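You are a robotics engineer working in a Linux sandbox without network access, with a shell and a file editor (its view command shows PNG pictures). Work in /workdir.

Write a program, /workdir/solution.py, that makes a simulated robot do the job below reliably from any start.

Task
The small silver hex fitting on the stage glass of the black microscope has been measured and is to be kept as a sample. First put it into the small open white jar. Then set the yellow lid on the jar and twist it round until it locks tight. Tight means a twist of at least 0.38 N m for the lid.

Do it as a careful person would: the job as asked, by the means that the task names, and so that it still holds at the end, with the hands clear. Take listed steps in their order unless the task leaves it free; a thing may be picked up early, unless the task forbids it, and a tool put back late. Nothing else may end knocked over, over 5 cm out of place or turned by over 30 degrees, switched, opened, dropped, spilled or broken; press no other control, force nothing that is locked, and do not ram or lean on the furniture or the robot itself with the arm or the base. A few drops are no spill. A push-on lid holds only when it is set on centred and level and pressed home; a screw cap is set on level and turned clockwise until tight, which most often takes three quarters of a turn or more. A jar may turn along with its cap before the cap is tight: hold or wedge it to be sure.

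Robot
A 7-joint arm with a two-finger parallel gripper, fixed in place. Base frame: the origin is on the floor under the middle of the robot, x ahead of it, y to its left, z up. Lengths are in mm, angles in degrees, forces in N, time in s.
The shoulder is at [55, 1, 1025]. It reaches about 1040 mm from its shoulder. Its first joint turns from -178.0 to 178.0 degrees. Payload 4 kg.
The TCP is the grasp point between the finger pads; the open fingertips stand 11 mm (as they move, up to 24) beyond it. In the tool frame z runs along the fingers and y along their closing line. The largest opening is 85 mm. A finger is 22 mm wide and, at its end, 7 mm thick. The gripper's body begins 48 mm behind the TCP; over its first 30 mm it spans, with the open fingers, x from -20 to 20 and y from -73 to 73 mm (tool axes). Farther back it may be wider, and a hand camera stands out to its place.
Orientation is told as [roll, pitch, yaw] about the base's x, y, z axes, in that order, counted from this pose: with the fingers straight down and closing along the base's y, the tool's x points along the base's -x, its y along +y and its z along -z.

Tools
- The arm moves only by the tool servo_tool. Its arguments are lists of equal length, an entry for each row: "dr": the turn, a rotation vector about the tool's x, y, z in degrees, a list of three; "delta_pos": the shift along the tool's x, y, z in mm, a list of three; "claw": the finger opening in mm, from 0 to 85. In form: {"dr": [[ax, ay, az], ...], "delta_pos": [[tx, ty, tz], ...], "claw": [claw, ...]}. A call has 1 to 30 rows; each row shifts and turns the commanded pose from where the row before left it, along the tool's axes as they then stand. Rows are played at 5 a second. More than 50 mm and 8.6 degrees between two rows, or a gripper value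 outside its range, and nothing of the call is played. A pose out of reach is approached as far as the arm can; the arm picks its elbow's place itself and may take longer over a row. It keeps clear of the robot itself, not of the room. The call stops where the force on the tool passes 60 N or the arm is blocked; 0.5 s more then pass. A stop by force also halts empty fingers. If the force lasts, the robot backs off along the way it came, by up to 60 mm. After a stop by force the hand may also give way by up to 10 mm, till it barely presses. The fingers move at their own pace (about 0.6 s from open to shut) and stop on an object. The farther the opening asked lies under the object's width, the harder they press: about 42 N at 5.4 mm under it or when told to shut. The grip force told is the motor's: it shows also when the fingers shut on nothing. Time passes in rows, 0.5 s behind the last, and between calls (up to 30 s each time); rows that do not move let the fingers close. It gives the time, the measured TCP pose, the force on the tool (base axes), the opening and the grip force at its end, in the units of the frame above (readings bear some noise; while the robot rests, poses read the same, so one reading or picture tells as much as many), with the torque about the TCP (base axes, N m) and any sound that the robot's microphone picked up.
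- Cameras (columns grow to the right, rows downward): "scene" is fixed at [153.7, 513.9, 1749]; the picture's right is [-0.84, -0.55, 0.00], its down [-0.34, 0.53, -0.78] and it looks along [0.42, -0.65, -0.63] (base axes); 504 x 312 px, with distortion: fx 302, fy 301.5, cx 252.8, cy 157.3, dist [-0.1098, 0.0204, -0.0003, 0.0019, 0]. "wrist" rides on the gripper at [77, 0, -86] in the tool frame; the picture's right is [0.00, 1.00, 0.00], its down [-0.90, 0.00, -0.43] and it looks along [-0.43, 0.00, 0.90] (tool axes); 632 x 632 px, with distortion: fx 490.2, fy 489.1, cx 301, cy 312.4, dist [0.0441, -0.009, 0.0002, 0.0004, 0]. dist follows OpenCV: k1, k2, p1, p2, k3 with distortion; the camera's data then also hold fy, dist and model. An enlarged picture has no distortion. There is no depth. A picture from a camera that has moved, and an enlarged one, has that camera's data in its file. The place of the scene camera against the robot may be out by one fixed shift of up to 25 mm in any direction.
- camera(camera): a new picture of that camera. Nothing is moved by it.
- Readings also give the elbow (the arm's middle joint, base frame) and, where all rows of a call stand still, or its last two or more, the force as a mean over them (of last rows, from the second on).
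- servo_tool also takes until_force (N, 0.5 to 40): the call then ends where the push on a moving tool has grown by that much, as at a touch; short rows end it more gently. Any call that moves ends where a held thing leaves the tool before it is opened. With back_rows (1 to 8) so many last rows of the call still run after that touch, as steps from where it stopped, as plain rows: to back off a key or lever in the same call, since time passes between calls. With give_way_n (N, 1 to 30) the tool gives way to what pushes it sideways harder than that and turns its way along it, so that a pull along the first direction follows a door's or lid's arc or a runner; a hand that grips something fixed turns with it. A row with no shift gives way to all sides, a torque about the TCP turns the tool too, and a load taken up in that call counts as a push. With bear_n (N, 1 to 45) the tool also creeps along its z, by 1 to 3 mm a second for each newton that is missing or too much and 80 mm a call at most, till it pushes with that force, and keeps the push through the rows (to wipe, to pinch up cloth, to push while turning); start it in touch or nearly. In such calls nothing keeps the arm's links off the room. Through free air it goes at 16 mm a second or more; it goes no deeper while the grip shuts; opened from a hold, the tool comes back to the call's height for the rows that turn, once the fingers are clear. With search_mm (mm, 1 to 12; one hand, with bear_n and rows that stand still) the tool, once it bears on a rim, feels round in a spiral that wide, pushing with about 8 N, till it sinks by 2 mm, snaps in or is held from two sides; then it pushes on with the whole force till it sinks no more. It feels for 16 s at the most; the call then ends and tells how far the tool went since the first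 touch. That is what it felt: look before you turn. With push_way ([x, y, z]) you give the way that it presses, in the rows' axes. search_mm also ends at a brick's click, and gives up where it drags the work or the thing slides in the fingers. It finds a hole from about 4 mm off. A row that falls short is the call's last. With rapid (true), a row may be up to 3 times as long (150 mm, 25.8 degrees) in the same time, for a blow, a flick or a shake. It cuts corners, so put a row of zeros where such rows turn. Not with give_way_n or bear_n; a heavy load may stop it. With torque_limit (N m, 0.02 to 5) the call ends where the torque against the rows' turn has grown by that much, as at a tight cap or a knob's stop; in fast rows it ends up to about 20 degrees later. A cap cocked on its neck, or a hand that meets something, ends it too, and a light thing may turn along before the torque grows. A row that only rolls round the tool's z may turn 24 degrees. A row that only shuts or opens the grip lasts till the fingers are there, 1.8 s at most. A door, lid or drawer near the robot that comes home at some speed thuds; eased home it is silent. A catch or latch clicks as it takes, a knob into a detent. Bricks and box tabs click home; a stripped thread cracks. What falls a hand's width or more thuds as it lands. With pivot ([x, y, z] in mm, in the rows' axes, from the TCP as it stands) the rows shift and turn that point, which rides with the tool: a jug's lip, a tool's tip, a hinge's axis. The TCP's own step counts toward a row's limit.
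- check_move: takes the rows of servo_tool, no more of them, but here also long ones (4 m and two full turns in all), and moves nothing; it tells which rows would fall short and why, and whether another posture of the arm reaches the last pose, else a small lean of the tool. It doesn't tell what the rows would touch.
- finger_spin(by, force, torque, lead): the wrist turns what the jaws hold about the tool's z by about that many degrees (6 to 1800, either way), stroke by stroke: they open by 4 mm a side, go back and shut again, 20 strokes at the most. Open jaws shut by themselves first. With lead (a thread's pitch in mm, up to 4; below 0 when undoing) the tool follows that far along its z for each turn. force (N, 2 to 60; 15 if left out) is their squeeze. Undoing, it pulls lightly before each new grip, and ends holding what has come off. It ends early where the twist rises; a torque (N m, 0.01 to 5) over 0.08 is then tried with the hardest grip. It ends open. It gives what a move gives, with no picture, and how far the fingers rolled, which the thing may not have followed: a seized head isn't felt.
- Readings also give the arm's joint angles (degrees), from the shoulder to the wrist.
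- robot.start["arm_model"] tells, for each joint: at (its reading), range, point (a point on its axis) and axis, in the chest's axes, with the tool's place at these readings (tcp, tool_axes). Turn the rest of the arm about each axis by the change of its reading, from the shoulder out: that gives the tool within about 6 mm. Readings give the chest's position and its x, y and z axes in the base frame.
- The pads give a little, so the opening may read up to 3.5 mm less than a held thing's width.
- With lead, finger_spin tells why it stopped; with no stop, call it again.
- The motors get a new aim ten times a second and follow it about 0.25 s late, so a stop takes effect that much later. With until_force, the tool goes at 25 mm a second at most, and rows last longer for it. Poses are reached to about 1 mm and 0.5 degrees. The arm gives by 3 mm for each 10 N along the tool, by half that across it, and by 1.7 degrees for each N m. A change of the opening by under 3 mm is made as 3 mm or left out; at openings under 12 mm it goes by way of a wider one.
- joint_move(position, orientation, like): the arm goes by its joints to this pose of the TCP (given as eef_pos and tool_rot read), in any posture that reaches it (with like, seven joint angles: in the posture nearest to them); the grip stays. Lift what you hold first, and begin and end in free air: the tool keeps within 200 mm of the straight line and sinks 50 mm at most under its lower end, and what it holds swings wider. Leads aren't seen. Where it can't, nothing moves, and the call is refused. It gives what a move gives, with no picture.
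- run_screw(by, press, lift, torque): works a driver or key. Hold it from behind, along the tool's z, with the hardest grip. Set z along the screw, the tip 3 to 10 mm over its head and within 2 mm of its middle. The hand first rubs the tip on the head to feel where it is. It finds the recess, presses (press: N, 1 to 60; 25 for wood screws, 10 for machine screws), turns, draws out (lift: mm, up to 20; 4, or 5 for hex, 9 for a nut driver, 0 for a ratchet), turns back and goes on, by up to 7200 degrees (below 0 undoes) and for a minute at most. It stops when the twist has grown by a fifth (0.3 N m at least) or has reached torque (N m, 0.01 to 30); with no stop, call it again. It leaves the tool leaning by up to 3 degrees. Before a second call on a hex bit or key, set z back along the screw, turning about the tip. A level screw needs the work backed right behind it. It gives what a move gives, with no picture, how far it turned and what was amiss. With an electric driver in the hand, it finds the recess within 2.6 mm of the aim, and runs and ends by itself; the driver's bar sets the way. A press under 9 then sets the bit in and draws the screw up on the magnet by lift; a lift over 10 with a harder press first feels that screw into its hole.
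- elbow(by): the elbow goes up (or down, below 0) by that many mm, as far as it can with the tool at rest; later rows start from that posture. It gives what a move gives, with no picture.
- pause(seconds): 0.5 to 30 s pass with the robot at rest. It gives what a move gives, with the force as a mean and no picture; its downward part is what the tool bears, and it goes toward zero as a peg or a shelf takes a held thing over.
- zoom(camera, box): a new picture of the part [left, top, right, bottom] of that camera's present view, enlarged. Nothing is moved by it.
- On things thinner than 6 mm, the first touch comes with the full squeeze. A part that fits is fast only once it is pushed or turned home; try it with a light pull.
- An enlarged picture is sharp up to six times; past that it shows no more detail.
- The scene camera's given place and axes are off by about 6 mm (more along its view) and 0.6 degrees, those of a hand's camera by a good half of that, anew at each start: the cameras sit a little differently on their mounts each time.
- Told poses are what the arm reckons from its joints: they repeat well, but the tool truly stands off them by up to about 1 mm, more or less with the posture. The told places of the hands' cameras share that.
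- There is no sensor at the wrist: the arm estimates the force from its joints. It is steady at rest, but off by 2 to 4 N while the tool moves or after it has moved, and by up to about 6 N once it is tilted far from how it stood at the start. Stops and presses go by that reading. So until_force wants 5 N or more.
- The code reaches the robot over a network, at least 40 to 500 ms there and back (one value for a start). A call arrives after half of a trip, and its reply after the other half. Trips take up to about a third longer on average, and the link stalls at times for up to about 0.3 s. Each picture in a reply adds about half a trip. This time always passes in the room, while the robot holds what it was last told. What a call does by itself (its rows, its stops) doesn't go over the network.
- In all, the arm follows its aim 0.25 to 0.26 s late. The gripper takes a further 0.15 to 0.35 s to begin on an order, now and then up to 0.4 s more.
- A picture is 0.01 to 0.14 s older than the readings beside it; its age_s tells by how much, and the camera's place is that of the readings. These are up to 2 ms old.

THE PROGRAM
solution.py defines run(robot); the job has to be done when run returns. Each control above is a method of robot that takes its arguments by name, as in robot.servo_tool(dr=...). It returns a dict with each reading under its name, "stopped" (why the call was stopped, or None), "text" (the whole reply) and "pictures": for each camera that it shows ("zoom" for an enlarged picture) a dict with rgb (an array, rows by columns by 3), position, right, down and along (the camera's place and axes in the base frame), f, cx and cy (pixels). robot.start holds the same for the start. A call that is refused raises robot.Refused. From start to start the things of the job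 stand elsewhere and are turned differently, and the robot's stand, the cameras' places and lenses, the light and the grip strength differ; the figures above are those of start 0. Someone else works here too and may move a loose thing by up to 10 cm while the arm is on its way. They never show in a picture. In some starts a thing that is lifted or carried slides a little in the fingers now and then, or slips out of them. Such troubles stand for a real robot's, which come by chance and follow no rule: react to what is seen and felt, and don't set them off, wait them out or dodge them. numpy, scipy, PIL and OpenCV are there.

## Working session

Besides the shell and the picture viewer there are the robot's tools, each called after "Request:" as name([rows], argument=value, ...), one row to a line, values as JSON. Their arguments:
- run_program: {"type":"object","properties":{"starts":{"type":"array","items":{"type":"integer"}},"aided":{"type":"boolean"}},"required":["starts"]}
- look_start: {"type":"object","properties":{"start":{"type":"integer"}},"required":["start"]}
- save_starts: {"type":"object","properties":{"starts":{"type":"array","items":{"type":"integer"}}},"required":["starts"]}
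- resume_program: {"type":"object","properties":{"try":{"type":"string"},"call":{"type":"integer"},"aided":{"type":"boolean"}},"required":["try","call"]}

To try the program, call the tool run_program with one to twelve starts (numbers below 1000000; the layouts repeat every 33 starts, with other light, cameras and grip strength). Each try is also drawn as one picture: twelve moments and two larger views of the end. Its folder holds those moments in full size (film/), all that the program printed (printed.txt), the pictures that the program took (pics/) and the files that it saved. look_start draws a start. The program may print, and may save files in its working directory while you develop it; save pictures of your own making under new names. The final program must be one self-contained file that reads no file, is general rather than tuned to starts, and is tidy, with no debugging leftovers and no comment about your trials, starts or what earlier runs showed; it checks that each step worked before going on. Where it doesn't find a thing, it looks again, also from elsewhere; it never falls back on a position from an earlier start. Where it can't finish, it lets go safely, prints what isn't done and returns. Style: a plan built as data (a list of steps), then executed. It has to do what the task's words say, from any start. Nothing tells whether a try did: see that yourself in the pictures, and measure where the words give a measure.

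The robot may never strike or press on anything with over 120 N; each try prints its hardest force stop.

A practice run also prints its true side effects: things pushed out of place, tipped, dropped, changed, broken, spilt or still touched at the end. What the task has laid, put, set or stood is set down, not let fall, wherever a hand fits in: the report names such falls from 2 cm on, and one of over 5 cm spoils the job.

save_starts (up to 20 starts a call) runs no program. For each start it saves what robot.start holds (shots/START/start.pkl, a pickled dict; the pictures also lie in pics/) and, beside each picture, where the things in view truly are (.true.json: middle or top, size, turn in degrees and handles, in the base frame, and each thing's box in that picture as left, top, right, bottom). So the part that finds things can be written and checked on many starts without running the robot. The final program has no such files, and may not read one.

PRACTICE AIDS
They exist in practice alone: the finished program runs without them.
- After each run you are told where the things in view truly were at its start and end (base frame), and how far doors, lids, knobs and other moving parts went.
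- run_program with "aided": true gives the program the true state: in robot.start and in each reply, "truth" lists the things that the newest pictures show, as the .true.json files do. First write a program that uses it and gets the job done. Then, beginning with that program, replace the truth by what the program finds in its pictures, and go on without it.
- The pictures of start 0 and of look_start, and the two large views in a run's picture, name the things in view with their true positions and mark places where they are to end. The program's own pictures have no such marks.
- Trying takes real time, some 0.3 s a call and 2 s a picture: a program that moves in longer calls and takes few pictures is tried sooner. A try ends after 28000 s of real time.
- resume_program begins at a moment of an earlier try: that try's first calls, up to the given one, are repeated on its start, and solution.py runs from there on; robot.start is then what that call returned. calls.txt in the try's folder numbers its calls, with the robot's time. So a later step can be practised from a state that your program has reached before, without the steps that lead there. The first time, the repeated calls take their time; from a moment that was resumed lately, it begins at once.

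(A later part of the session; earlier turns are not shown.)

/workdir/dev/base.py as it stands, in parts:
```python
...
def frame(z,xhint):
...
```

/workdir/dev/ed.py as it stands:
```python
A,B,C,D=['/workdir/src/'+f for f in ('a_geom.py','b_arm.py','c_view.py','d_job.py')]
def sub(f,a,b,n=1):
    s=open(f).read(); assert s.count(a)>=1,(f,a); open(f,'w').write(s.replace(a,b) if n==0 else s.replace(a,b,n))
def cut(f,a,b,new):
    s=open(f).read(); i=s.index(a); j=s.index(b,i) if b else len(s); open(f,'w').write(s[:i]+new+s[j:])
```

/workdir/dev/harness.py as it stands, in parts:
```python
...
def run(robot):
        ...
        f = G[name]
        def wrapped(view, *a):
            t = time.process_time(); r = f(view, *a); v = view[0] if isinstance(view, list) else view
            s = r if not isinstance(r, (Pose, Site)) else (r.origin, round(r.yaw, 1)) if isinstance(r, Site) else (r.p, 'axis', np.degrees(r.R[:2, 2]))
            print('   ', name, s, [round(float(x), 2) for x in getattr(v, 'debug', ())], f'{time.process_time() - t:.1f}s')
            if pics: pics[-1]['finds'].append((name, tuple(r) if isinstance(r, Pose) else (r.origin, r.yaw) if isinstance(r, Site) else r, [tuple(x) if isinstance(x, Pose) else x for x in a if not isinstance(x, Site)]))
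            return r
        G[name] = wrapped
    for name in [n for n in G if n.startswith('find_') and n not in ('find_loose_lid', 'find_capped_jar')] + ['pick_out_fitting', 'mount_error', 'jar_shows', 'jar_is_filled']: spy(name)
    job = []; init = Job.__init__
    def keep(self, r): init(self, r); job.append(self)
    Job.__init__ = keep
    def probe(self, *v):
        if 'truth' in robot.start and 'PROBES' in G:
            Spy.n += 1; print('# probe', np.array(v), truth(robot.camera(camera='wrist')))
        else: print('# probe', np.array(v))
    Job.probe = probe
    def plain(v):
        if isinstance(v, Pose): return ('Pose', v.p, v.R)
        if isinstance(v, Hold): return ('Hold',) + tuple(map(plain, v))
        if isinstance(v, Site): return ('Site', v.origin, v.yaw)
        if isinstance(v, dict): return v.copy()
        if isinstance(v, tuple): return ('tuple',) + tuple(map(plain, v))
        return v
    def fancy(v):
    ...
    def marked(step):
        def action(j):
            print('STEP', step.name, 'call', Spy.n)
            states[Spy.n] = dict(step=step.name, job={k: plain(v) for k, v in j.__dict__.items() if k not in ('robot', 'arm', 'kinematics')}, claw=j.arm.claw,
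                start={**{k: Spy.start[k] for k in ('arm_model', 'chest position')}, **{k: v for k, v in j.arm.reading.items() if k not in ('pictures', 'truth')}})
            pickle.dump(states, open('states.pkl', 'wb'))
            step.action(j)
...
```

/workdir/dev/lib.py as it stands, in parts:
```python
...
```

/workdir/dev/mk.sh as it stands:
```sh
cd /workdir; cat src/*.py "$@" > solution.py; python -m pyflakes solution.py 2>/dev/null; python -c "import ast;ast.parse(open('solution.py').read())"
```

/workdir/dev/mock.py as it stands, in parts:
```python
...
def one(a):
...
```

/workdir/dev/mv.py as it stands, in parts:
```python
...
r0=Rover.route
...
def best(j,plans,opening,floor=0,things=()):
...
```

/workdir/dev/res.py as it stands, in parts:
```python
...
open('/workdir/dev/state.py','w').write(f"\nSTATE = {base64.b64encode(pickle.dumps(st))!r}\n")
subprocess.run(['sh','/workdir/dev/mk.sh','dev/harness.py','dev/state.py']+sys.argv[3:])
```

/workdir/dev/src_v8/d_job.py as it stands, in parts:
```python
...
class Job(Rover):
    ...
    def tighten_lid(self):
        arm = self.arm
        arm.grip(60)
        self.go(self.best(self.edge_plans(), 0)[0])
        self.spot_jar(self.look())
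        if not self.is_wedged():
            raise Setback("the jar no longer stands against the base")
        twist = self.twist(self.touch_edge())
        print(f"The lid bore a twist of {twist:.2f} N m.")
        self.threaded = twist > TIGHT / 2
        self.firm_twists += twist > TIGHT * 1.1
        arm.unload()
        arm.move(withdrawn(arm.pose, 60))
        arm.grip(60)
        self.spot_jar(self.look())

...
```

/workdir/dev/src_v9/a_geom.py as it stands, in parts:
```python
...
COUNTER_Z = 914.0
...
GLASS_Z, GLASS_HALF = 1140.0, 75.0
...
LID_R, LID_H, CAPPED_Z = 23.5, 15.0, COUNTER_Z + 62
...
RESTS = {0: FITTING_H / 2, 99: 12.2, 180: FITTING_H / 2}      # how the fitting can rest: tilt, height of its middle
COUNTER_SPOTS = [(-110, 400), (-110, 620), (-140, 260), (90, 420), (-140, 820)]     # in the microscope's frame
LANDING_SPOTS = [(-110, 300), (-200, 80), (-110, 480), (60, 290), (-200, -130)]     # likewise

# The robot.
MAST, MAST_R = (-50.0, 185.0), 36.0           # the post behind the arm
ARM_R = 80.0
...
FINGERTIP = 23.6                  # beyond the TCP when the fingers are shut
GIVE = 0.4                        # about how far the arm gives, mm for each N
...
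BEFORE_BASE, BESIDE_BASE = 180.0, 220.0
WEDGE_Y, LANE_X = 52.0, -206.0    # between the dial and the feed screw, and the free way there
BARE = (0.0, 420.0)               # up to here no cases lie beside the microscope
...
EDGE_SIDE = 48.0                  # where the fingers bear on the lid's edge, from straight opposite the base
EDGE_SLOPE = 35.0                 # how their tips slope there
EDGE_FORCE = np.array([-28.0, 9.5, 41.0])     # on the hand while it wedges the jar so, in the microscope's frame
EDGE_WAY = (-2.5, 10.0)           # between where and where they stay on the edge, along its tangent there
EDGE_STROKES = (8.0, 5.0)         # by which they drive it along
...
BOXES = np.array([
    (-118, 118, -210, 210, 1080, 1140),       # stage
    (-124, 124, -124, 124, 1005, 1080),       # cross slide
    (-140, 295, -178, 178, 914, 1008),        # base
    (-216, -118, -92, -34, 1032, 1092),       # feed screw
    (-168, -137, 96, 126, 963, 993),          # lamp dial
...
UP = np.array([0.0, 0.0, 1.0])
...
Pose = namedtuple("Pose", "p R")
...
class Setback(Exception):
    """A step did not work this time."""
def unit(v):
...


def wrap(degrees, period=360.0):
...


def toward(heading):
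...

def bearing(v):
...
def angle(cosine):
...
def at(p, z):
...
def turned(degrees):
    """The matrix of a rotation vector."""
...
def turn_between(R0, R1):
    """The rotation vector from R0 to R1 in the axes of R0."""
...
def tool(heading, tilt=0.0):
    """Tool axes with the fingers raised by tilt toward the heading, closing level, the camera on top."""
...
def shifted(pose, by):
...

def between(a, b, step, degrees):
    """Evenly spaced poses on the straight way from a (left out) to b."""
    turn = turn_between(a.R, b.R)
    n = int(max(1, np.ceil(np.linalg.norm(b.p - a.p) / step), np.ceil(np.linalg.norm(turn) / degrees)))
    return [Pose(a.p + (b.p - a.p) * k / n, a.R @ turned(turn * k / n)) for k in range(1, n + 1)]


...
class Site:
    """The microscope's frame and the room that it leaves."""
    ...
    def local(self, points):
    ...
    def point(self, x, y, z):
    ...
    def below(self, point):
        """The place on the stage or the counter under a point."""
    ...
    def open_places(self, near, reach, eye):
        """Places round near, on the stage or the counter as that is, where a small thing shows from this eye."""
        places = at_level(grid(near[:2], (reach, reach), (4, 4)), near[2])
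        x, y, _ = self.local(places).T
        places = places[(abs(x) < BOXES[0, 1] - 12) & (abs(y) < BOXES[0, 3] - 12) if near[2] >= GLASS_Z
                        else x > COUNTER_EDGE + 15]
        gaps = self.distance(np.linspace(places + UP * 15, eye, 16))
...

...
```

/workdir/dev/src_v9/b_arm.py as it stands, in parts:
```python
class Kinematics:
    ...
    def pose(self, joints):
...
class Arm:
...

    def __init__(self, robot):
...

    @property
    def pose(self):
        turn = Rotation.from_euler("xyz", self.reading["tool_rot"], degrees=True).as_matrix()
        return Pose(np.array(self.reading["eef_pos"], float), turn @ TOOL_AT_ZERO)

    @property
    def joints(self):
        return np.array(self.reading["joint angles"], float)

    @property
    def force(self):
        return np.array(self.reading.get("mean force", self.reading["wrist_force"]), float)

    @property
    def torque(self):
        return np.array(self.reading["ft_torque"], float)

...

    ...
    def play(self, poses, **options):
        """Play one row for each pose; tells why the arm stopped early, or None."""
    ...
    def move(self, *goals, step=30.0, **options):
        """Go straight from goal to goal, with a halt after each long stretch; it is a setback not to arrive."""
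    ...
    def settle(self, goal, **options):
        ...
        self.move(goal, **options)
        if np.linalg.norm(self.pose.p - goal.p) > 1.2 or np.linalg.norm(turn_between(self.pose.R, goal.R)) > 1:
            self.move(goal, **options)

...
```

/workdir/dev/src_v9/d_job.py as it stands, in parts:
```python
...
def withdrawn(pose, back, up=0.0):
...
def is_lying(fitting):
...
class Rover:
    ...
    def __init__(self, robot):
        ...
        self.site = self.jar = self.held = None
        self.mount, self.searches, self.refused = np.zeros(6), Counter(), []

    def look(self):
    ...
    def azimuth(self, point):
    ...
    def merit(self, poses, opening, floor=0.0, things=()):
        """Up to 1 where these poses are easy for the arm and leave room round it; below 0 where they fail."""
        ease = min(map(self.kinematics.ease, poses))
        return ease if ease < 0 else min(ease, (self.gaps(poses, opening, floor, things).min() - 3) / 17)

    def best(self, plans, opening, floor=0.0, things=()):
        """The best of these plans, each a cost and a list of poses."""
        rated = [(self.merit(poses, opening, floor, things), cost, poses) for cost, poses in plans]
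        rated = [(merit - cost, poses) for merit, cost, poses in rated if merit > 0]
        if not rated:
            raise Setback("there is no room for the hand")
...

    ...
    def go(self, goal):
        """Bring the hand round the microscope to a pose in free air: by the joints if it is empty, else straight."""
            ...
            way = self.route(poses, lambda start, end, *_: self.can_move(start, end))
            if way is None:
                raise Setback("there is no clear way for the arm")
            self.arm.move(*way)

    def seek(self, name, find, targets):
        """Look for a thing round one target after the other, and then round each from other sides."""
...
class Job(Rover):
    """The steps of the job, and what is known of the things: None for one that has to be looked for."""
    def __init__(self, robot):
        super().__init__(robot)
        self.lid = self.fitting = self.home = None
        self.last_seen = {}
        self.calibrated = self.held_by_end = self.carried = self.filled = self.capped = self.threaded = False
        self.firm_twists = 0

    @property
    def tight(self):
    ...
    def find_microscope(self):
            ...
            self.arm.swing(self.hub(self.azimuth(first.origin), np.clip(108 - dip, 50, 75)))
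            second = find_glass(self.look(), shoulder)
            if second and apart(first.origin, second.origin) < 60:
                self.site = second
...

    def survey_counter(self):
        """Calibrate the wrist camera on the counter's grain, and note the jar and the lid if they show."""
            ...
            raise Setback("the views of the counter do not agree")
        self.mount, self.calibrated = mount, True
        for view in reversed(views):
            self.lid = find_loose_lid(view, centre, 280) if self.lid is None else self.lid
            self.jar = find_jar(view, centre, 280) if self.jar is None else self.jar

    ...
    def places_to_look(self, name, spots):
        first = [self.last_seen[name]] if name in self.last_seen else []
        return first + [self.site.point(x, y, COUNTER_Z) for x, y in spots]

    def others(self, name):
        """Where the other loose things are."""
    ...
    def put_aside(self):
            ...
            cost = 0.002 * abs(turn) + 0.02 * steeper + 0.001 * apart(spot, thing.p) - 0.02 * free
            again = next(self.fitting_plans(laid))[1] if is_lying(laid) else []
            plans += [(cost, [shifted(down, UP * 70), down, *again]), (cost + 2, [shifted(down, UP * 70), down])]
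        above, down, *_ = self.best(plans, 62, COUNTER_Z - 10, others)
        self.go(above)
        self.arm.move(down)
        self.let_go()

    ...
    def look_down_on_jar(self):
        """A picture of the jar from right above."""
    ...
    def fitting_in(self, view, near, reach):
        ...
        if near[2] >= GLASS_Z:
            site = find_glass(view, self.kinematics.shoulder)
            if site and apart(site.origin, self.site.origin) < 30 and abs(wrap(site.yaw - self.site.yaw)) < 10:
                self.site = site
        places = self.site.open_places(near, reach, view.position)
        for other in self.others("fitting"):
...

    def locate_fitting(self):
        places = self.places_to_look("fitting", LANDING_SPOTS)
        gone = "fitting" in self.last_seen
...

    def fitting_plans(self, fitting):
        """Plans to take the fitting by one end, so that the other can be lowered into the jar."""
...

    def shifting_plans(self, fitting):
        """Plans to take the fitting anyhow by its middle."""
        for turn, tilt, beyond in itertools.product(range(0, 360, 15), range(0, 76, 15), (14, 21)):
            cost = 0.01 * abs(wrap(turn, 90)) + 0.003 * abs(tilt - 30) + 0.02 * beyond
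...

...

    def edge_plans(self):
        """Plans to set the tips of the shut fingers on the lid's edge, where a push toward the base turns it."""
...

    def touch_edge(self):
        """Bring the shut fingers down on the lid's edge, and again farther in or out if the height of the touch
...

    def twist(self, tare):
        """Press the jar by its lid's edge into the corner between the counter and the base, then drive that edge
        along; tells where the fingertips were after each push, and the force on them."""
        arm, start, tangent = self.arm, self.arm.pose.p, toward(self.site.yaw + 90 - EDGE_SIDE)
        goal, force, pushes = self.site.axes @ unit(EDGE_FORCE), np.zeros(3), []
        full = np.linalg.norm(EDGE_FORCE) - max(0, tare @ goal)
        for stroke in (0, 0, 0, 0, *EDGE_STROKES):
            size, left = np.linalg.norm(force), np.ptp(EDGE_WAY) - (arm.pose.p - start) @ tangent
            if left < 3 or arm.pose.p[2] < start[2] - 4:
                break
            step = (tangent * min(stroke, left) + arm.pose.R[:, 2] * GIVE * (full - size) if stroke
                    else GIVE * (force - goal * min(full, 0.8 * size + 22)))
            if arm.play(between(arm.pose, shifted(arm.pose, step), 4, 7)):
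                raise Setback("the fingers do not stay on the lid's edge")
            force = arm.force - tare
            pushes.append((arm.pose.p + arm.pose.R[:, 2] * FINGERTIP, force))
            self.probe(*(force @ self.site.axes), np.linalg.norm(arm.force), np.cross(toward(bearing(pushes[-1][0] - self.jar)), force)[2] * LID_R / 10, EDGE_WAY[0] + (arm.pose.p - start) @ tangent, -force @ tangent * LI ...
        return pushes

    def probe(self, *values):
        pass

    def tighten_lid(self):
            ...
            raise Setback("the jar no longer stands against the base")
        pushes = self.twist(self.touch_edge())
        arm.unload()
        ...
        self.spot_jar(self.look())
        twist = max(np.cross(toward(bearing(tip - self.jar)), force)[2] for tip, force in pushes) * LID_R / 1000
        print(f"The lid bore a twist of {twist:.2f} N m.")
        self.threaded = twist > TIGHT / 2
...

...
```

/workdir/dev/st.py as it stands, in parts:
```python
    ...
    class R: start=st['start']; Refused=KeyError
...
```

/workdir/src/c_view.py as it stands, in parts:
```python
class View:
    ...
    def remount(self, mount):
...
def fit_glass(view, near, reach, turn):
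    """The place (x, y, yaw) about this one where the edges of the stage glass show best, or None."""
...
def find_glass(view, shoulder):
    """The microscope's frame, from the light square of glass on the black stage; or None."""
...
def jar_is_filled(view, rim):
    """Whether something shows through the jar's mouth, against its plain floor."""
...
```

```bash
cd /workdir && python - <<'E'
exec(open('dev/ed.py').read())
sub(D,'''        self.lid = self.fitting = self.home = None
''','''        self.lid = self.fitting = self.home = self.overview = None
''')
sub(D,'''            second = find_glass(self.look(), shoulder)
''','''            self.overview = self.look()
            second = find_glass(self.overview, shoulder)
''')
sub(D,'''    def survey_counter(self):''','''    def refit_site(self, view):
        """Place the microscope more exactly, if this view shows its glass."""
        place = fit_glass(view, (*self.site.origin[:2], self.site.yaw), 16, 3)
        if place is not None:
            self.site = Site(place[:2], place[2])

    def survey_counter(self):''')
sub(D,'''        self.mount, self.calibrated = mount, True
''','''        self.mount, self.calibrated = mount, True
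        self.overview.remount(mount)
        self.refit_site(self.overview)
''')
cut(D,'            site = find_glass(view, self.kinematics.shoulder)','        places = self.site.open_places','            self.refit_site(view)\n')
sub(A,'WEDGE_Y, LANE_X = 52.0','WEDGE_Y, LANE_X = 50.0')
sub('dev/harness.py',"if k not in ('robot', 'arm', 'kinematics')}","if k not in ('robot', 'arm', 'kinematics', 'overview')}")
sub('dev/harness.py',"['pick_out_fitting', ","['fit_glass', 'pick_out_fitting', ")
E
cat dev/mock.py; cat dev/mv.py
```

```text
# mock.py [starts] [seed]: the plan on a kinematic stand-in; tells setbacks and the least clearances
exec(open('/workdir/dev/lib.py').read())
import io,traceback
from multiprocessing import Pool
SITES=pickle.load(open('/workdir/dev/sites2.pkl','rb'))
LAY=pickle.load(open('/workdir/dev/layouts.pkl','rb'))
GRAY=np.full((632,632,3),100,np.uint8)
class Refused(Exception): pass
class World:
    Refused=Refused
    def __init__(w,s,seed):
        w.start=dict(pickle.load(open(f'/workdir/shots/{s}/start.pkl','rb'))); w.K=Kinematics(w.start)
        w.site=Site(*SITES[s]); w.rng=np.random.default_rng(seed*100+s); w.seed=seed
        w.th={'jar':Pose(at(LAY[s]['jar'],RIM_Z),np.eye(3)),'lid':Pose(at(LAY[s]['lid'],COUNTER_Z+7.5),np.eye(3)),'fitting':Pose(at(LAY[s]['fit'],GLASS_Z+15),np.eye(3))}
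        w.home=w.th['jar'].p; w.filled=w.capped=False; w.held=None; w.gap=85.; w.q=np.array(w.start['joint angles'],float); w.pose=w.K.pose(w.q)
        w.low=(999,''); w.link=(999,''); w.short=[]; w.n=0; w.moved=None; w.first=True
        w.event=w.rng.integers(25,130) if 0<seed<100 else -1; w.drop=seed>=100
    def reaches(w,pose):
        q=w.K.posture(pose); return q[3]>12 and np.all(q>w.K.limits[:,0])and np.all(q<w.K.limits[:,1])
    def where(w): return next(f.name for f in traceback.extract_stack()[::-1] if f.name in vars(Job) and f.name!='grasp_fitting')
    def visit(w,pose,q=None,free=False):
        if w.held: w.th[w.held]=moved_with(pose,w.pose,w.th[w.held])
        w.pose=pose; w.q=w.K.posture(pose) if q is None else q
        if w.first: return
        c=w.site.clearance([pose],max(1,round(w.gap/5)*5),COUNTER_Z-6).min()
        if c<w.low[0]: w.low=(round(c),w.where())
        P=w.K.links(w.q); c=w.site.distance(P).min()-65; P=P[5:]
        over=w.site.local(P)[:,0]>COUNTER_EDGE-60
        if over.any(): c=min(c,(P[over,2]-65-CLUTTER_Z).min()+30)
        if c<w.link[0]: w.link=(round(c),w.where())
        if not w.reaches(pose) and w.where() not in w.short: w.short.append(w.where())
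    def reply(w,stopped=None):
        w.n+=1
        if w.n>=w.event>0 and not w.moved: w.shove()
        return {'eef_pos':w.pose.p.tolist(),'tool_rot':Rotation.from_matrix(w.pose.R@TOOL_AT_ZERO).as_euler('xyz',degrees=True).tolist(),'joint angles':w.q.tolist(),'wrist_force':[0,0,0],'ft_torque':[0,0,0],'finger_gap':w.gap,'stopped':stopped}
    def shove(w):
        name=w.rng.choice(['jar','jar','lid','fitting'])
        if name==w.held or name=='lid' and w.capped or name=='fitting' and w.filled or np.linalg.norm(w.th[name].p-w.pose.p)<130: return
        p=w.th[name].p+toward(w.rng.uniform(0,360))*w.rng.uniform(40,100); x,y,z=w.site.local(p)
        if name=='fitting':
            if z>1000 and (abs(x)>100 or abs(y)>190): return
        elif x<COUNTER_EDGE+30 or x>60 or y>480 or w.site.distance(at(p,950))<30 or any(apart(p,t.p)<60 for k,t in w.th.items() if k!=name and k!='fitting' and not w.capped): return
        w.th[name]=Pose(p,w.th[name].R); w.moved=f'{name}->{x:.0f},{y:.0f}'
        if name=='jar': w.home=None
    def blocked(w,pose):
        if not w.held: return w.gap<5 and w.capped and (pose.p+pose.R[:,2]*FINGERTIP)[2]<CAPPED_Z-1.5
        t=moved_with(pose,w.pose,w.th[w.held]).p
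        if w.held=='jar': x,y,_=w.site.local(t); return t[2]<RIM_Z-.5 or y<170 and x>BASE_FRONT-JAR_R+.5
        if w.held=='lid': return t[2]<(970 if apart(t,w.th['jar'].p)<5 else COUNTER_Z+7)
        return t[2]<w.site.below(t)[2]+(12 if is_lying(w.th['fitting']) else 15)
    def servo_tool(w,dr,delta_pos,claw,until_force=None,**kw):
        for r,d in zip(dr,delta_pos):
            assert np.linalg.norm(d)<=50 and (np.linalg.norm(r)<=8.6 or np.linalg.norm(r[:2])<.1 and abs(r[2])<=24)
            pose=Pose(w.pose.p+w.pose.R@d,w.pose.R@turned(r))
            if until_force and w.blocked(pose): return w.reply('touch')
            w.visit(pose)
            if w.drop and w.held=='fitting' and w.where()=='bottle_fitting' and w.rng.random()<.12:
                w.drop=False; t=w.th['fitting'].p
                for _ in range(200):
                    p=w.site.below(t+at(w.rng.normal(0,40,2),0)); x,y,z=w.site.local(p)
                    if x>COUNTER_EDGE+15 and w.site.distance(p+UP*16)>15 and min(apart(p,w.th[k].p) for k in ('jar','lid'))>45: break
                tilt=w.rng.choice([0,99,99,99,180]); w.th['fitting']=Pose(p+UP*RESTS[tilt],turned(UP*w.rng.uniform(0,360))@turned((0,tilt,0))@turned(UP*30))
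                w.held=None; w.gap=0; w.moved=f'drop {x:.0f},{y:.0f},{z:.0f} t{tilt} h{wrap(bearing(w.th["fitting"].R[:,2])-w.site.yaw):.0f}'
                return w.reply('left the tool')
        c=claw[-1]
        if w.held and c>w.gap:
            t=w.th[w.held].p
            if w.held=='fitting' and apart(t,w.th['jar'].p)<5: w.filled=True
            if w.held=='fitting' and not w.filled: f=w.th['fitting']; w.th['fitting']=Pose(w.site.below(t)+UP*(12.2 if is_lying(f) else 15),f.R)
            if w.held=='lid' and apart(t,w.th['jar'].p)<5: w.capped=True
            if w.held=='jar': w.th['jar']=Pose(at(t,RIM_Z),np.eye(3))
            w.held=None
        if not w.held:
            old,w.gap=w.gap,c
            for name,width,off in (('jar',47 if w.capped else 41,0),('lid',47,0),('fitting',20,6)):
                if name=='lid' and w.capped or name=='fitting' and w.filled: continue
                if c<width<old and np.linalg.norm(w.th[name].p+w.th[name].R[:,2]*off-w.pose.p-w.pose.R[:,2]*15)<(22 if off else 9): w.held,w.gap=name,width
        return w.reply()
    def joint_move(w,position,orientation,like):
        if np.linalg.norm(w.K.links(np.array(like))[:,:2]-MAST,axis=1).min()<112: raise Refused('mast')
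        for q in np.linspace(w.q,like,15): w.visit(w.K.pose(q),q)
        w.visit(Pose(np.array(position),Rotation.from_euler('xyz',orientation,degrees=True).as_matrix()@TOOL_AT_ZERO)); w.first=False
        return w.reply()
    def check_move(w,dr,delta_pos,claw):
        pose=w.pose
        for r,d in zip(dr,delta_pos):
            pose=Pose(pose.p+pose.R@d,pose.R@turned(r))
            if not w.K.reaches(pose): return {'would fall short':1}
        return {}
    def camera(w,camera):
        R=w.pose.R; a=R@unit(CAMERA_AIM)
        return {'pictures':{'wrist':dict(rgb=GRAY,position=w.pose.p+R@CAMERA,right=R[:,1],down=np.cross(a,R[:,1]),along=a,f=490,cx=301,cy=312)}}
    def sees(w,view,p,r,least=.5):
        P=p+circle(r,12); ok=np.isfinite(view.sample(view.light,P))&((P-view.position)@view.axes[:,2]>0)
        ok&=(w.site.distance(np.linspace(P+UP*3,view.position,40)).min(0)>0)
        return ok.mean()>=least
def one(a):
    s,seed=a; w=World(s,seed); G=globals()
    def near(p,q,reach): return np.abs(p-q)[:2].max()<reach+4
    G['find_glass']=lambda v,sh: w.site if w.sees(v,at(w.site.origin,GLASS_Z),75,.8) else None
    G['mount_error']=lambda vs,c: np.zeros(6) if len(vs)>2 else None
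    G['find_jar']=lambda v,n,r: w.th['jar'].p if not w.capped and near(w.th['jar'].p,n,r) and w.sees(v,w.th['jar'].p,20,.4) else None
    def lid(v,n,r,top):
        p=at(w.th['jar'].p,CAPPED_Z-7.5) if w.capped else w.th['lid'].p
        return p if abs(p[2]+7.5-top)<5 and near(p,n,r) and w.sees(v,p,20) else None
    G['find_lid']=lid
    G['find_fitting']=lambda v,n,r,*a: w.th['fitting'] if not w.filled and abs(w.th['fitting'].p[2]-15-n[2])<5 and near(w.th['fitting'].p,n,r) and w.sees(v,w.th['fitting'].p+UP*5,5) else None
    G['pick_out_fitting']=lambda v,P: w.th['fitting'] if len(P) and not w.filled and np.linalg.norm(P+UP*14-w.th['fitting'].p,axis=1).min()<12 and w.sees(v,w.th['fitting'].p+UP*5,5) else None
    G['find_held_lid']=lambda v,e: e
    G['jar_shows']=lambda v,rim: apart(rim,w.th['jar'].p)<5
    G['jar_is_filled']=lambda v,rim: w.filled
    Job.twist=lambda j,t: [(j.jar+(20,0,0),np.array([0,22.,0]))]
    out=io.StringIO(); t=time.process_time()
    with contextlib.redirect_stdout(out):
        try: run(w)
        except Exception: traceback.print_exc(file=out)
    L=[l for l in out.getvalue().split('\n') if l and not l.startswith('The lid bore')]; ok=L[-1].startswith('The fitting is in')
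    off=0 if w.home is None else apart(w.home,w.th['jar'].p)
    c=Counter(L[:-1] if ok else L)
    bad=not ok or len(L)>1+2*bool(w.moved) or off>45 or w.low[0]<3 or w.link[0]<10 or bool(w.short)
    return bad,f"{s}/{seed} {'ok' if ok else 'FAIL'} n{w.n} {time.process_time()-t:.0f}s off{off:.0f} hand{w.low} link{w.link} {w.short or ''} {w.moved or ''} "+' | '.join(f'{v}x {k[:110]}' for k,v in c.items())
if __name__=='__main__':
    S=eval(sys.argv[1]) if len(sys.argv)>1 else range(33); seeds=eval(sys.argv[2]) if len(sys.argv)>2 else [0]
    with Pool() as p: R=p.map(one,[(s,k) for k in seeds for s in S],1)
    for l in [l for bad,l in R if bad or len(sys.argv)>3][:14]: print(l[:330])
    print(sum(b for b,_ in R),'bad of',len(R))
import sys; sys.argv=[sys.argv[0]]+sys.argv[1:]
exec(open('/workdir/dev/mock.py').read().split("if __name__")[0])
ATTEMPTS=int(sys.argv[3]) if len(sys.argv)>3 else 1
def show(j,p): return f"{j.site.local(p.p).round()} h{wrap(heading_of(p.R)-j.site.yaw):.0f} t{tilt_of(p.R):.0f} q{j.kinematics.posture(p).round()} e{j.kinematics.ease(p):.2f} c{j.site.clearance([p],round(j.arm.gap)).min():.0f}"
r0=Rover.route
def route(j,poses,passable):
    try: r=r0(j,poses,passable)
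    except Setback:
        print('NO ROUTE',j.robot.where(),len(poses),'\n from',show(j,poses[0]),'\n to',show(j,poses[-1]),file=sys.stderr)
        if 'e' in sys.argv:
            for p in poses[1:-1]:
                q=j.kinematics.posture
                a,b=passable(poses[0],p,j.arm.joints,q(p)),passable(p,poses[-1],q(p),q(poses[-1]))
                if b: print(a,b,show(j,p),file=sys.stderr)
        raise
    if 'v' in sys.argv: print(j.robot.where(),*[show(j,p) for p in r],sep='\n   ',file=sys.stderr)
    return r
Rover.route=route
b0=Rover.best
def best(j,plans,opening,floor=0,things=()):
    plans=list(plans)
    try: return b0(j,plans,opening,floor,things)
    except Setback:
        R=sorted(((min(min(map(j.kinematics.ease,P)),(j.site.clearance(P,opening,floor,things).min()-3)/17),i) for i,(c,P) in enumerate(plans)),reverse=True)[:2]
        print('NO ROOM',j.robot.where(),file=sys.stderr)
        for m,i in R: print(' merit',round(m,2),*[show(j,p) for p in plans[i][1]],sep='\n   ',file=sys.stderr)
        raise
Rover.best=best
print(one((int(sys.argv[1]),int(sys.argv[2])))[1])
```

```bash
cd /workdir && python - <<'E'
exec(open('dev/ed.py').read())
sub('dev/mock.py',"    G['mount_error']=","    G['fit_glass']=lambda *a: None\n    G['mount_error']=")
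sub('dev/mv.py',"""    try: r=r0(j,poses,passable)
    except Setback:
""","""    r=r0(j,poses,passable)
    if r is None:
""")
sub('dev/mv.py',"        raise\n    if 'v'","        return r\n    if 'v'")
E
(timeout 250 python dev/mv.py 28 100 3 2>&1 | cut -c1-250 | head -30 > /tmp/a.txt &) ; timeout 250 python dev/mv.py 1 101 3 2>&1 | cut -c1-250 | head -30; sleep 5; cat /tmp/a.txt
```

```text
NO ROUTE bottle_fitting 53 
 from [-24. 396. 992.] h-65 t25 q[ 51.  49.  -0.  46. -24.  93. -71.] e0.70 c34 
 to [-195.  256. 1015.] h45 t104 q[   4.   60.    0.  141.  -89.  105. -158.] e0.07 c41
NO ROUTE bottle_fitting 51 
 from [ -24.  396. 1022.] h-65 t25 q[ 51.  49.   0.  41. -24.  98. -73.] e0.54 c34 
 to [-195.  256. 1015.] h45 t104 q[   4.   60.    0.  141.  -89.  105. -158.] e0.07 c41
1/101 FAIL n111 18s off2 hand(9, 'take_fitting') link(48, 'back_off')  drop -26,143,1140 t99 h-65 1x put the fitting into the jar: the arm did not get there (left the tool) | 2x put the fitting into the jar: there is no clear way for the arm | 1x Not
NO ROUTE take_fitting 73 
 from [ -58.  293. 1065.] h-61 t35 q[ 25.  41.   0.  53.  35.  84. -89.] e0.95 c58 
 to [-133.  251.  985.] h11 t52 q[   1.   17.   -0.  127. -152.   17.  159.] e0.27 c14
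NO ROUTE take_fitting 76 
 from [ -58.  293. 1065.] h-61 t35 q[ 25.  41.   0.  53.  35.  84. -89.] e0.95 c58 
 to [-133.  251.  985.] h11 t52 q[   1.   17.   -0.  127. -152.   17.  159.] e0.27 c14
NO ROUTE take_fitting 73 
 from [ -58.  293. 1065.] h-61 t35 q[ 25.  41.   0.  53.  35.  84. -89.] e0.95 c58 
 to [-133.  251.  985.] h11 t52 q[   1.   17.   -0.  127. -152.   17.  159.] e0.27 c14
NO ROUTE take_fitting 76 
 from [ -58.  293. 1065.] h-61 t35 q[ 25.  41.   0.  53.  35.  84. -89.] e0.95 c58 
 to [-133.  251.  985.] h11 t52 q[   1.   17.   -0.  127. -152.   17.  159.] e0.27 c14
28/100 FAIL n43 15s off0 hand(15, 'take_fitting') link(62, 'find_microscope')  drop -79,261,914 t180 h35 1x put the fitting into the jar: the arm did not get there (left the tool) | 2x take the fitting: there is no clear way for the arm | 1x Not done
```

```bash
cd /workdir && python - <<'E'
exec(open('dev/ed.py').read())
sub('dev/mock.py',"f=w.th['fitting']; w.th['fitting']=Pose(w.site.below(t)+UP*(12.2 if is_lying(f) else 15),f.R)",
"f=w.th['fitting']; tl=min(RESTS,key=lambda k:abs(k-angle(f.R[2,2]))); w.th['fitting']=Pose(w.site.below(t)+UP*RESTS[tl],turned(UP*bearing(f.R[:,2]+f.R[:,0]/99))@turned((0,tl,0))@turned(UP*30))")
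E
(timeout 350 python dev/mv.py 1 101 6 2>&1 | cut -c1-250 | head -30 > /tmp/a.txt &) ; timeout 250 python dev/mv.py 28 100 2 e 2>&1 | cut -c1-250 | head -30; sleep 25; cat /tmp/a.txt
```

```text
NO ROUTE take_fitting 73 
 from [ -58.  293. 1065.] h-61 t35 q[ 25.  41.   0.  53.  35.  84. -89.] e0.95 c58 
 to [-133.  251.  985.] h11 t52 q[   1.   17.   -0.  127. -152.   17.  159.] e0.27 c14
NO ROUTE take_fitting 76 
 from [ -58.  293. 1065.] h-61 t35 q[ 25.  41.   0.  53.  35.  84. -89.] e0.95 c58 
 to [-133.  251.  985.] h11 t52 q[   1.   17.   -0.  127. -152.   17.  159.] e0.27 c14
28/100 FAIL n42 17s off0 hand(15, 'take_fitting') link(62, 'find_microscope')  drop -79,261,914 t180 h35 1x put the fitting into the jar: the arm did not get there (left the tool) | 1x take the fitting: there is no clear way for the arm | 1x Not done
1/101 ok n177 20s off2 hand(4, 'release') link(48, 'back_off')  drop -26,143,1140 t99 h-65 1x put the fitting into the jar: the arm did not get there (left the tool)
```

```bash
cd /workdir && python - <<'E'
exec(open('dev/ed.py').read())
sub(D,'''        self.mount, self.searches, self.refused = np.zeros(6), Counter(), []
''','''        self.mount, self.searches, self.refused, self.unreached = np.zeros(6), Counter(), [], []
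''')
sub(D,'''        """The best of these plans, each a cost and a list of poses."""
        rated = [(self.merit(poses, opening, floor, things), cost, poses) for cost, poses in plans]
        rated = [(merit - cost, poses) for merit, cost, poses in rated if merit > 0]
''','''        """The best of these plans, each a cost and a list of poses; it costs more to begin where no way has led."""
        rated = [(self.merit(poses, opening, floor, things), cost, poses) for cost, poses in plans]
        rated = [(merit - cost - sum(is_near(poses[0], goal, 40, 25) for goal in self.unreached), poses)
                 for merit, cost, poses in rated if merit > 0]
''')
sub(D,'''            if way is None:
                raise Setback("there is no clear way for the arm")''','''            if way is None:
                self.unreached.append(goal)
                raise Setback("there is no clear way for the arm")''')
sub(A,'''def between(a, b, step, degrees):''','''def is_near(a, b, distance, degrees):
    return np.linalg.norm(a.p - b.p) < distance and np.linalg.norm(turn_between(a.R, b.R)) < degrees


def between(a, b, step, degrees):''')
sub(B,'''        if np.linalg.norm(self.pose.p - goal.p) > 1.2 or np.linalg.norm(turn_between(self.pose.R, goal.R)) > 1:
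''','''        if not is_near(self.pose, goal, 1.2, 1):
''')
sub('dev/harness.py',"        if isinstance(v, dict): return v.copy()\n","        if isinstance(v, dict): return v.copy()\n        if isinstance(v, list) and v and isinstance(v[0], Pose): return []\n")
E
(timeout 450 python dev/mv.py 28 100 6 2>&1 | cut -c1-250 | head -30 > /tmp/a.txt;  timeout 450 python dev/mv.py 2 101 3 2>&1 | cut -c1-250 | head -30 >> /tmp/a.txt) & timeout 250 python dev/mv.py 19 100 3 2>&1 | cut -c1-250 | head -30;  timeout 250 python dev/mv.py 26 100 3 2>&1 | cut -c1-250 | head -30; wait; cat /tmp/a.txt
```

```text
19/100 FAIL n105 13s off6 hand(5, 'take') link(58, 'survey_counter')  drop -88,373,914 t99 h-42 1x put the fitting into the jar: the arm did not get there (left the tool) | 1x Not done: find the fitting; shift the fitting to where it can be taken; ta
26/100 FAIL n98 10s off19 hand(13, 'recover') link(63, 'survey_counter')  drop -15,90,1140 t99 h4 1x put the fitting into the jar: the arm did not get there (left the tool) | 2x shift the fitting to where it can be taken: the fingers did not shut on 
NO ROUTE take_fitting 73 
 from [ -58.  293. 1065.] h-61 t35 q[ 25.  41.   0.  53.  35.  84. -89.] e0.95 c58 
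 to [-133.  251.  985.] h11 t52 q[   1.   17.   -0.  127. -152.   17.  159.] e0.27 c14
NO ROUTE take_fitting 76 
 from [ -58.  293. 1065.] h-61 t35 q[ 25.  41.   0.  53.  35.  84. -89.] e0.95 c58 
 to [-133.  251.  985.] h11 t52 q[   1.   17.   -0.  127. -152.   17.  159.] e0.27 c14
NO ROUTE take_fitting 73 
 from [ -58.  293. 1065.] h-61 t35 q[ 25.  41.   0.  53.  35.  84. -89.] e0.95 c58 
 to [-133.  251.  985.] h11 t52 q[   1.   17.   -0.  127. -152.   17.  159.] e0.27 c14
NO ROUTE take_fitting 76 
 from [ -58.  293. 1065.] h-61 t35 q[ 25.  41.   0.  53.  35.  84. -89.] e0.95 c58 
 to [-133.  251.  985.] h11 t52 q[   1.   17.   -0.  127. -152.   17.  159.] e0.27 c14
NO ROUTE take_fitting 73 
 from [ -58.  293. 1065.] h-61 t35 q[ 25.  41.   0.  53.  35.  84. -89.] e0.95 c58 
 to [-133.  251.  985.] h11 t52 q[   1.   17.   -0.  127. -152.   17.  159.] e0.27 c14
NO ROUTE take_fitting 76 
 from [ -58.  293. 1065.] h-61 t35 q[ 25.  41.   0.  53.  35.  84. -89.] e0.95 c58 
 to [-133.  251.  985.] h11 t52 q[   1.   17.   -0.  127. -152.   17.  159.] e0.27 c14
NO ROUTE take_fitting 73 
 from [ -58.  293. 1065.] h-61 t35 q[ 25.  41.   0.  53.  35.  84. -89.] e0.95 c58 
 to [-133.  251.  985.] h11 t52 q[   1.   17.   -0.  127. -152.   17.  159.] e0.27 c14
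NO ROUTE take_fitting 76 
 from [ -58.  293. 1065.] h-61 t35 q[ 25.  41.   0.  53.  35.  84. -89.] e0.95 c58 
 to [-133.  251.  985.] h11 t52 q[   1.   17.   -0.  127. -152.   17.  159.] e0.27 c14
NO ROUTE take_fitting 73 
 from [ -58.  293. 1065.] h-61 t35 q[ 25.  41.   0.  53.  35.  84. -89.] e0.95 c58 
 to [-133.  251.  985.] h11 t52 q[   1.   17.   -0.  127. -152.   17.  159.] e0.27 c14
NO ROUTE take_fitting 76 
 from [ -58.  293. 1065.] h-61 t35 q[ 25.  41.   0.  53.  35.  84. -89.] e0.95 c58 
 to [-133.  251.  985.] h11 t52 q[   1.   17.   -0.  127. -152.   17.  159.] e0.27 c14
2/101 FAIL n207 41s off10 hand(4, 'locate_fitting') link(57, 'survey_counter')  drop -23,201,1140 t99 h-105 1x put the fitting into the jar: the arm did not get there (left the tool) | 2x find the fitting: the fitting is not to be seen | 1x Not done:
```

```bash
cd /workdir && python - <<'E'
exec(open('dev/ed.py').read())
sub(D,'''        """The best of these plans, each a cost and a list of poses; it costs more to begin where no way has led."""
        rated = [(self.merit(poses, opening, floor, things), cost, poses) for cost, poses in plans]
        rated = [(merit - cost - sum(is_near(poses[0], goal, 40, 25) for goal in self.unreached), poses)
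                 for merit, cost, poses in rated if merit > 0]
''','''        """The best of these plans, each a cost and a list of poses."""
        rated = [(self.merit(poses, opening, floor, things), cost, poses) for cost, poses in plans]
        rated = [(merit - cost, poses) for merit, cost, poses in rated if merit > 0]
''')
sub(D,'''        ease = min(map(self.kinematics.ease, poses))
        return ease if''','''        if any(is_near(poses[0], goal, 20, 12) for goal in self.unreached):
            return -1
        ease = min(map(self.kinematics.ease, poses))
        return ease if''')
sub(D,"range(0, 360, 15), range(0, 76, 15), (14, 21))","range(0, 360, 15), (0, 15, 30, 45, 58, 66), (14, 21))")
sub(A,"(abs(x) < BOXES[0, 1] - 12) & (abs(y) < BOXES[0, 3] - 12)","(abs(x) < BOXES[0, 1] - 8) & (abs(y) < BOXES[0, 3] - 8)")
sub('dev/mv.py',"print(one(","""pa=Job.put_aside
def put_aside(j):
    pa(j); f=j.robot.th['fitting']; print('put',j.site.local(f.p).round(),'h',round(wrap(bearing(f.R[:,2])-j.site.yaw)),'t',round(angle(f.R[2,2])),'az',round(wrap(j.azimuth(f.p)-j.site.yaw)),'merits',[round(j.merit(p,38,things=j.others('fitting')),2) for c,p in j.fitting_plans(f)][:5],file=sys.stderr)
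Job.put_aside=put_aside
print(one(""")
E
(for a in "28 100" "2 101" "26 100"; do timeout 450 python dev/mv.py $a 6 2>&1 | cut -c1-250 | head -12; done > /tmp/a.txt) & timeout 250 python dev/mv.py 19 100 4 2>&1 | cut -c1-250 | head -30;  wait; cat /tmp/a.txt
```

```text
put [-80. 380. 926.] h -21 t 99 az 10 merits [np.float64(-2.97), np.float64(-3.27), np.float64(-2.66), np.float64(-3.54), np.float64(-3.8)]
put [-80. 380. 926.] h -21 t 99 az 10 merits [np.float64(-2.98), np.float64(-3.27), np.float64(-2.66), np.float64(-3.55), np.float64(-3.8)]
put [-80. 380. 926.] h -21 t 99 az 10 merits [np.float64(-2.98), np.float64(-3.28), np.float64(-2.67), np.float64(-3.56), np.float64(-3.81)]
19/100 FAIL n125 15s off6 hand(5, 'take') link(58, 'survey_counter')  drop -88,373,914 t99 h-42 1x put the fitting into the jar: the arm did not get there (left the tool) | 1x Not done: find the fitting; shift the fitting to where it can be taken; ta
NO ROUTE take_fitting 73 
 from [ -58.  293. 1065.] h-61 t35 q[ 25.  41.   0.  53.  35.  84. -89.] e0.95 c58 
 to [-133.  251.  985.] h11 t52 q[   1.   17.   -0.  127. -152.   17.  159.] e0.27 c14
NO ROUTE take_fitting 76 
 from [ -58.  293. 1065.] h-61 t35 q[ 25.  41.   0.  53.  35.  84. -89.] e0.95 c58 
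 to [-133.  251.  985.] h11 t52 q[   1.   17.   -0.  127. -152.   17.  159.] e0.27 c14
put [-40. 430. 929.] h -135 t 180 az 20 merits [np.float64(-2.41), np.float64(-2.67), np.float64(-2.87), np.float64(-2.98), np.float64(-3.09)]
28/100 ok n158 24s off0 hand(3, 'lower_jar') link(62, 'find_microscope')  drop -79,261,914 t180 h35 1x put the fitting into the jar: the arm did not get there (left the tool) | 1x take the fitting: there is no clear way for the arm
2/101 FAIL n422 118s off10 hand(4, 'locate_fitting') link(57, 'survey_counter') ['back_off', 'look_down_on_jar'] drop -23,201,1140 t99 h-105 1x put the fitting into the jar: the arm did not get there (left the tool) | 5x find the fitting: the fitting
put [-40. 430. 926.] h -76 t 99 az 12 merits [np.float64(0.38), np.float64(-1.05), np.float64(0.69), np.float64(-2.36), np.float64(-3.49)]
26/100 ok n172 23s off19 hand(4, 'release') link(46, 'take')  drop -15,90,1140 t99 h4 1x put the fitting into the jar: the arm did not get there (left the tool)
```

```bash
cd /workdir && python - <<'E'
exec(open('dev/ed.py').read())
cut(D,'            again = next(self.fitting_plans(laid))','        self.go(above)\n        self.arm.move(down)','''            again = self.merit(next(self.fitting_plans(laid))[1], 38, things=others) if is_lying(laid) else 1
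            plans.append((cost - 2 * min(again, 0.4), [shifted(down, UP * 70), down]))
        above, down = self.best(plans, 62, COUNTER_Z - 10, others)
''')
sub(D,'''        return first + [self.site.point(x, y, COUNTER_Z) for x, y in spots]''','''        return first + [self.site.below(self.site.point(x, y, GLASS_Z)) for x, y in spots]''')
cut(D,'        places = self.places_to_look("fitting", LANDING_SPOTS)','    def fitting_plans','''        self.filled = "fitting" in self.last_seen and jar_is_filled(self.look_down_on_jar(), self.jar)
        if not self.filled:
            self.fitting = self.seek("fitting", self.fitting_in, self.places_to_look("fitting", FITTING_SPOTS))

''')
cut(A,'COUNTER_SPOTS = ','\n# The robot.','''
# Where to look for things, in the microscope's frame.
COUNTER_SPOTS = [(-110, 400), (-110, 620), (-140, 260), (90, 420), (-140, 820)]
FITTING_SPOTS = [(0, 0), (-110, 300), (-20, 140), (-200, 80), (-110, 480), (60, 290), (-200, -130)]
''')
E
(for a in "28 100" "2 101" ; do timeout 450 python dev/mv.py $a 6 2>&1 | cut -c1-250 | head -12; done > /tmp/a.txt) & timeout 250 python dev/mv.py 19 100 8 2>&1 | cut -c1-250 | head -30;  wait; tail -4 /tmp/a.txt
```

```text
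put [-160.  380.  926.] h 119 t 99 az 12 merits [np.float64(0.94), 1, np.float64(0.86), 1, np.float64(0.94)]
19/100 ok n184 19s off6 hand(4, 'release') link(48, 'bottle_fitting')  drop -88,373,914 t99 h-42 1x put the fitting into the jar: the arm did not get there (left the tool)
put [-40. 430. 929.] h -135 t 180 az 20 merits [np.float64(-2.41), np.float64(-2.67), np.float64(-2.87), np.float64(-2.98), np.float64(-3.09)]
28/100 ok n158 25s off0 hand(3, 'lower_jar') link(62, 'find_microscope')  drop -79,261,914 t180 h35 1x put the fitting into the jar: the arm did not get there (left the tool) | 1x take the fitting: there is no clear way for the arm
put [-40. 430. 926.] h -124 t 99 az 11 merits [1, np.float64(0.3), np.float64(0.99), np.float64(-0.58), np.float64(-1.0)]
2/101 ok n179 20s off10 hand(4, 'release') link(39, 'take_fitting')  drop -23,201,1140 t99 h-105 1x put the fitting into the jar: the arm did not get there (left the tool)
```

```bash
cd /workdir && python dev/tw2.py 066 068 070 071 074 075 077 078 079 084 085 086 2>&1 | cut -c1-220
```

```text
adv 67 bias [-0.096  0.091  0.119  0.035  0.057  0.006] sd [0.146 0.135 0.135 0.135 0.137 0.154] corr [-0.066  0.162  0.188  0.099  0.099 -0.019]
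still 61 bias [-0.027  0.073  0.107  0.051  0.078  0.059] sd [0.182 0.164 0.169 0.168 0.17  0.18 ] corr [-0.183  0.028 -0.016 -0.09  -0.087 -0.093]
adv new 12 bias [-0.127  0.01   0.052 -0.027  0.001 -0.024] sd [0.213 0.164 0.157 0.172 0.176 0.213] corr [-0.34   0.     0.106 -0.116 -0.139 -0.282]
still new 24 bias [-0.048  0.009  0.045  0.002  0.034  0.023] sd [0.18  0.161 0.162 0.165 0.166 0.159] corr [-0.265  0.15   0.107 -0.065 -0.07   0.048]
[[ 84.    34.    14.    14.    11.8   -2.14   0.21   0.49   0.53   0.39   0.42   0.34]
 [ 84.    34.    14.     0.     7.     0.73   0.4    0.6    0.59   0.5    0.53   0.55]
 [ 84.    34.    13.    -1.     1.7   -0.88   0.49   0.54   0.56   0.53   0.56   0.56]
 [ 85.    35.    11.    11.     1.9   -2.26   0.47   0.53   0.58   0.53   0.56   0.58]
 [ 85.    35.    12.     1.    -0.4   -1.07   0.53   0.52   0.55   0.54   0.58   0.55]
 [ 85.    35.    13.     1.    -0.1   -0.9    0.49   0.49   0.52   0.51   0.54   0.52]
 [ 85.    37.    13.    13.    11.2   -5.35   0.21   0.45   0.53   0.4    0.42   0.33]
 [ 85.    37.    14.     1.    -0.2   -0.13   0.52   0.51   0.52   0.52   0.55   0.52]
 [ 85.    37.    13.    -1.     1.5   -3.76   0.4    0.43   0.52   0.46   0.49   0.52]
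 [ 85.    38.    13.    13.     3.4   -2.25   0.44   0.53   0.59   0.52   0.55   0.57]
 [ 85.    38.    14.     1.     1.9   -0.65   0.46   0.51   0.53   0.49   0.53   0.53]
 [ 85.    38.    15.     1.     3.1   -1.14   0.51   0.6    0.63   0.57   0.61   0.63]
 [ 85.    40.    14.    14.     6.6   -2.37   0.44   0.59   0.64   0.55   0.58   0.56]
 [ 85.    40.    15.     1.     2.9   -1.32   0.54   0.62   0.65   0.6    0.63   0.65]
 [ 85.    40.    15.     0.     8.6   -1.38   0.34   0.54   0.56   0.46   0.49   0.46]
 [ 85.    55.    11.    11.     4.1   -1.09   0.37   0.48   0.5    0.44   0.47   0.5 ]
 [ 85.    55.    10.    -1.     1.3    0.2    0.48   0.52   0.51   0.5    0.53   0.51]
 [ 85.    55.    10.     0.    -1.    -1.61   0.53   0.5    0.54   0.53   0.57   0.54]
 [ 85.    62.    10.    10.     1.7   -0.44   0.31   0.35   0.36   0.34   0.37   0.36]
 [ 85.    62.    10.     0.     0.9   -2.88   0.35   0.38   0.45   0.4    0.43   0.45]
 [ 85.    62.    12.     2.    -2.7   -1.87   0.46   0.38   0.43   0.45   0.48   0.46]
 [ 85.    62.    12.     0.    -1.9   -1.21   0.43   0.38   0.41   0.42   0.46   0.43]
 [ 85.    62.    13.     1.     1.2   -2.49   0.33   0.36   0.42   0.38   0.41   0.42]
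 [ 85.    62.    13.     0.    -1.5   -1.58   0.42   0.38   0.42   0.42   0.45   0.42]
 [ 85.    62.    13.     0.    -1.2   -2.89   0.4    0.37   0.44   0.42   0.45   0.44]
 [ 85.    62.    13.    -1.    -0.8   -4.56   0.46   0.44   0.53   0.49   0.52   0.53]
 [ 85.    62.    13.     0.     0.2    0.47   0.44   0.45   0.44   0.44   0.47   0.44]
 [ 86.    35.    14.    14.    17.7   -2.88   0.15   0.41   0.43   0.32   0.34   0.24]
 [ 86.    35.    14.     0.     9.4    0.56   0.4    0.66   0.64   0.53   0.57   0.55]
 [ 86.    35.    14.     0.     9.4  -11.02   0.36   0.59   0.75   0.61   0.63   0.49]
 [ 86.    55.    13.    13.     5.2   -1.51   0.45   0.58   0.61   0.53   0.56   0.57]
 [ 86.    55.    13.     0.     1.4   -0.54   0.53   0.57   0.59   0.56   0.59   0.59]
 [ 86.    55.    15.     2.     5.5   -0.68   0.5    0.64   0.65   0.58   0.61   0.62]
 [ 86.    62.    31.    31.    11.5   -5.7    0.23   0.45   0.52   0.4    0.42   0.33]
 [ 86.    62.    32.     0.     4.4   -0.19   0.41   0.52   0.52   0.47   0.5    0.52]
 [ 86.    62.    33.     1.     5.3   -1.87   0.36   0.5    0.54   0.46   0.49   0.49]]
```

```bash
cd /workdir && python - <<'E'
exec(open('dev/ed.py').read())
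cut(D,'    def edge_plans(self):','    def touch_edge','''    @property
    def edge(self):
        """The place on the lid's edge where a push toward the base turns it."""
        return at(self.jar, CAPPED_Z) - toward(self.site.yaw - EDGE_SIDE) * LID_R

    def edge_plans(self):
        """Plans to set the tips of the shut fingers there."""
        heading = self.site.yaw - EDGE_SIDE
        for roll in range(0, 61, 10):
            R = tool(heading, EDGE_SLOPE) @ turned(UP * roll)
            middle = Pose(self.edge - R[:, 2] * FINGERTIP, R)
            first, last = (shifted(middle, toward(heading + 90) * way) for way in EDGE_WAY)
            yield 0.01 * abs(roll - 40), [withdrawn(first, 60), last, first]

''')
cut(D,'    def twist(self, tare):','    def probe(','''    def twist(self, tare):
        """Press the jar by its lid's edge into the corner between the counter and the base, then drive that edge
        along; tells the greatest twist about the jar's axis."""
        arm, start, tangent = self.arm, self.arm.pose.p, toward(self.site.yaw + 90 - EDGE_SIDE)
        goal, force, twist = self.site.axes @ unit(EDGE_FORCE), np.zeros(3), 0.0
        full = self.edge_push - max(0, tare @ goal)
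        for stroke in (0, 0, 0, 0, *EDGE_STROKES):
            size, left = np.linalg.norm(force), np.ptp(EDGE_WAY) - (arm.pose.p - start) @ tangent
            if left < 3 or arm.pose.p[2] < start[2] - 4:
                break
            step = (tangent * min(stroke, left) + arm.pose.R[:, 2] * GIVE * (full - size) if stroke
                    else GIVE * (force - goal * min(full, 0.8 * size + 22)))
            if arm.play(between(arm.pose, shifted(arm.pose, step), 4, 7)):
                self.edge_push -= 1
                raise Setback("the push on the lid's edge grew too hard")
            force, contact = arm.force - tare, (self.edge + arm.pose.p + arm.pose.R[:, 2] * FINGERTIP) / 2
            twist = max(twist, np.cross(toward(bearing(contact - self.jar)), force)[2] * LID_R / 1000)
            self.probe(*(force @ self.site.axes), np.linalg.norm(arm.force), np.cross(toward(bearing(contact - self.jar)), force)[2] * LID_R / 10, EDGE_WAY[0] + (arm.pose.p - start) @ tangent, -force @ tangent * LID_R / 10, arm.pose.p[2] - start[2])
        return twist

''')
sub(D,'pushes = self.twist(self.touch_edge())','twist = self.twist(self.touch_edge())')
cut(D,'        twist = max(np.cross(toward(bearing(tip - self.jar))','        print(f"The lid bore','')
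sub(D,'        self.firm_twists = 0\n\n    @property','        self.firm_twists, self.edge_push = 0, np.linalg.norm(EDGE_FORCE)\n\n    @property')
sub('dev/mock.py',"Job.twist=lambda j,t: [(j.jar+(20,0,0),np.array([0,22.,0]))]","Job.twist=lambda j,t: .5")
E
sh dev/mk.sh dev/harness.py; (python dev/mock.py "range(33)" "[102]" > /tmp/mock2.txt 2>&1 &)
```

```text
(no output)
```

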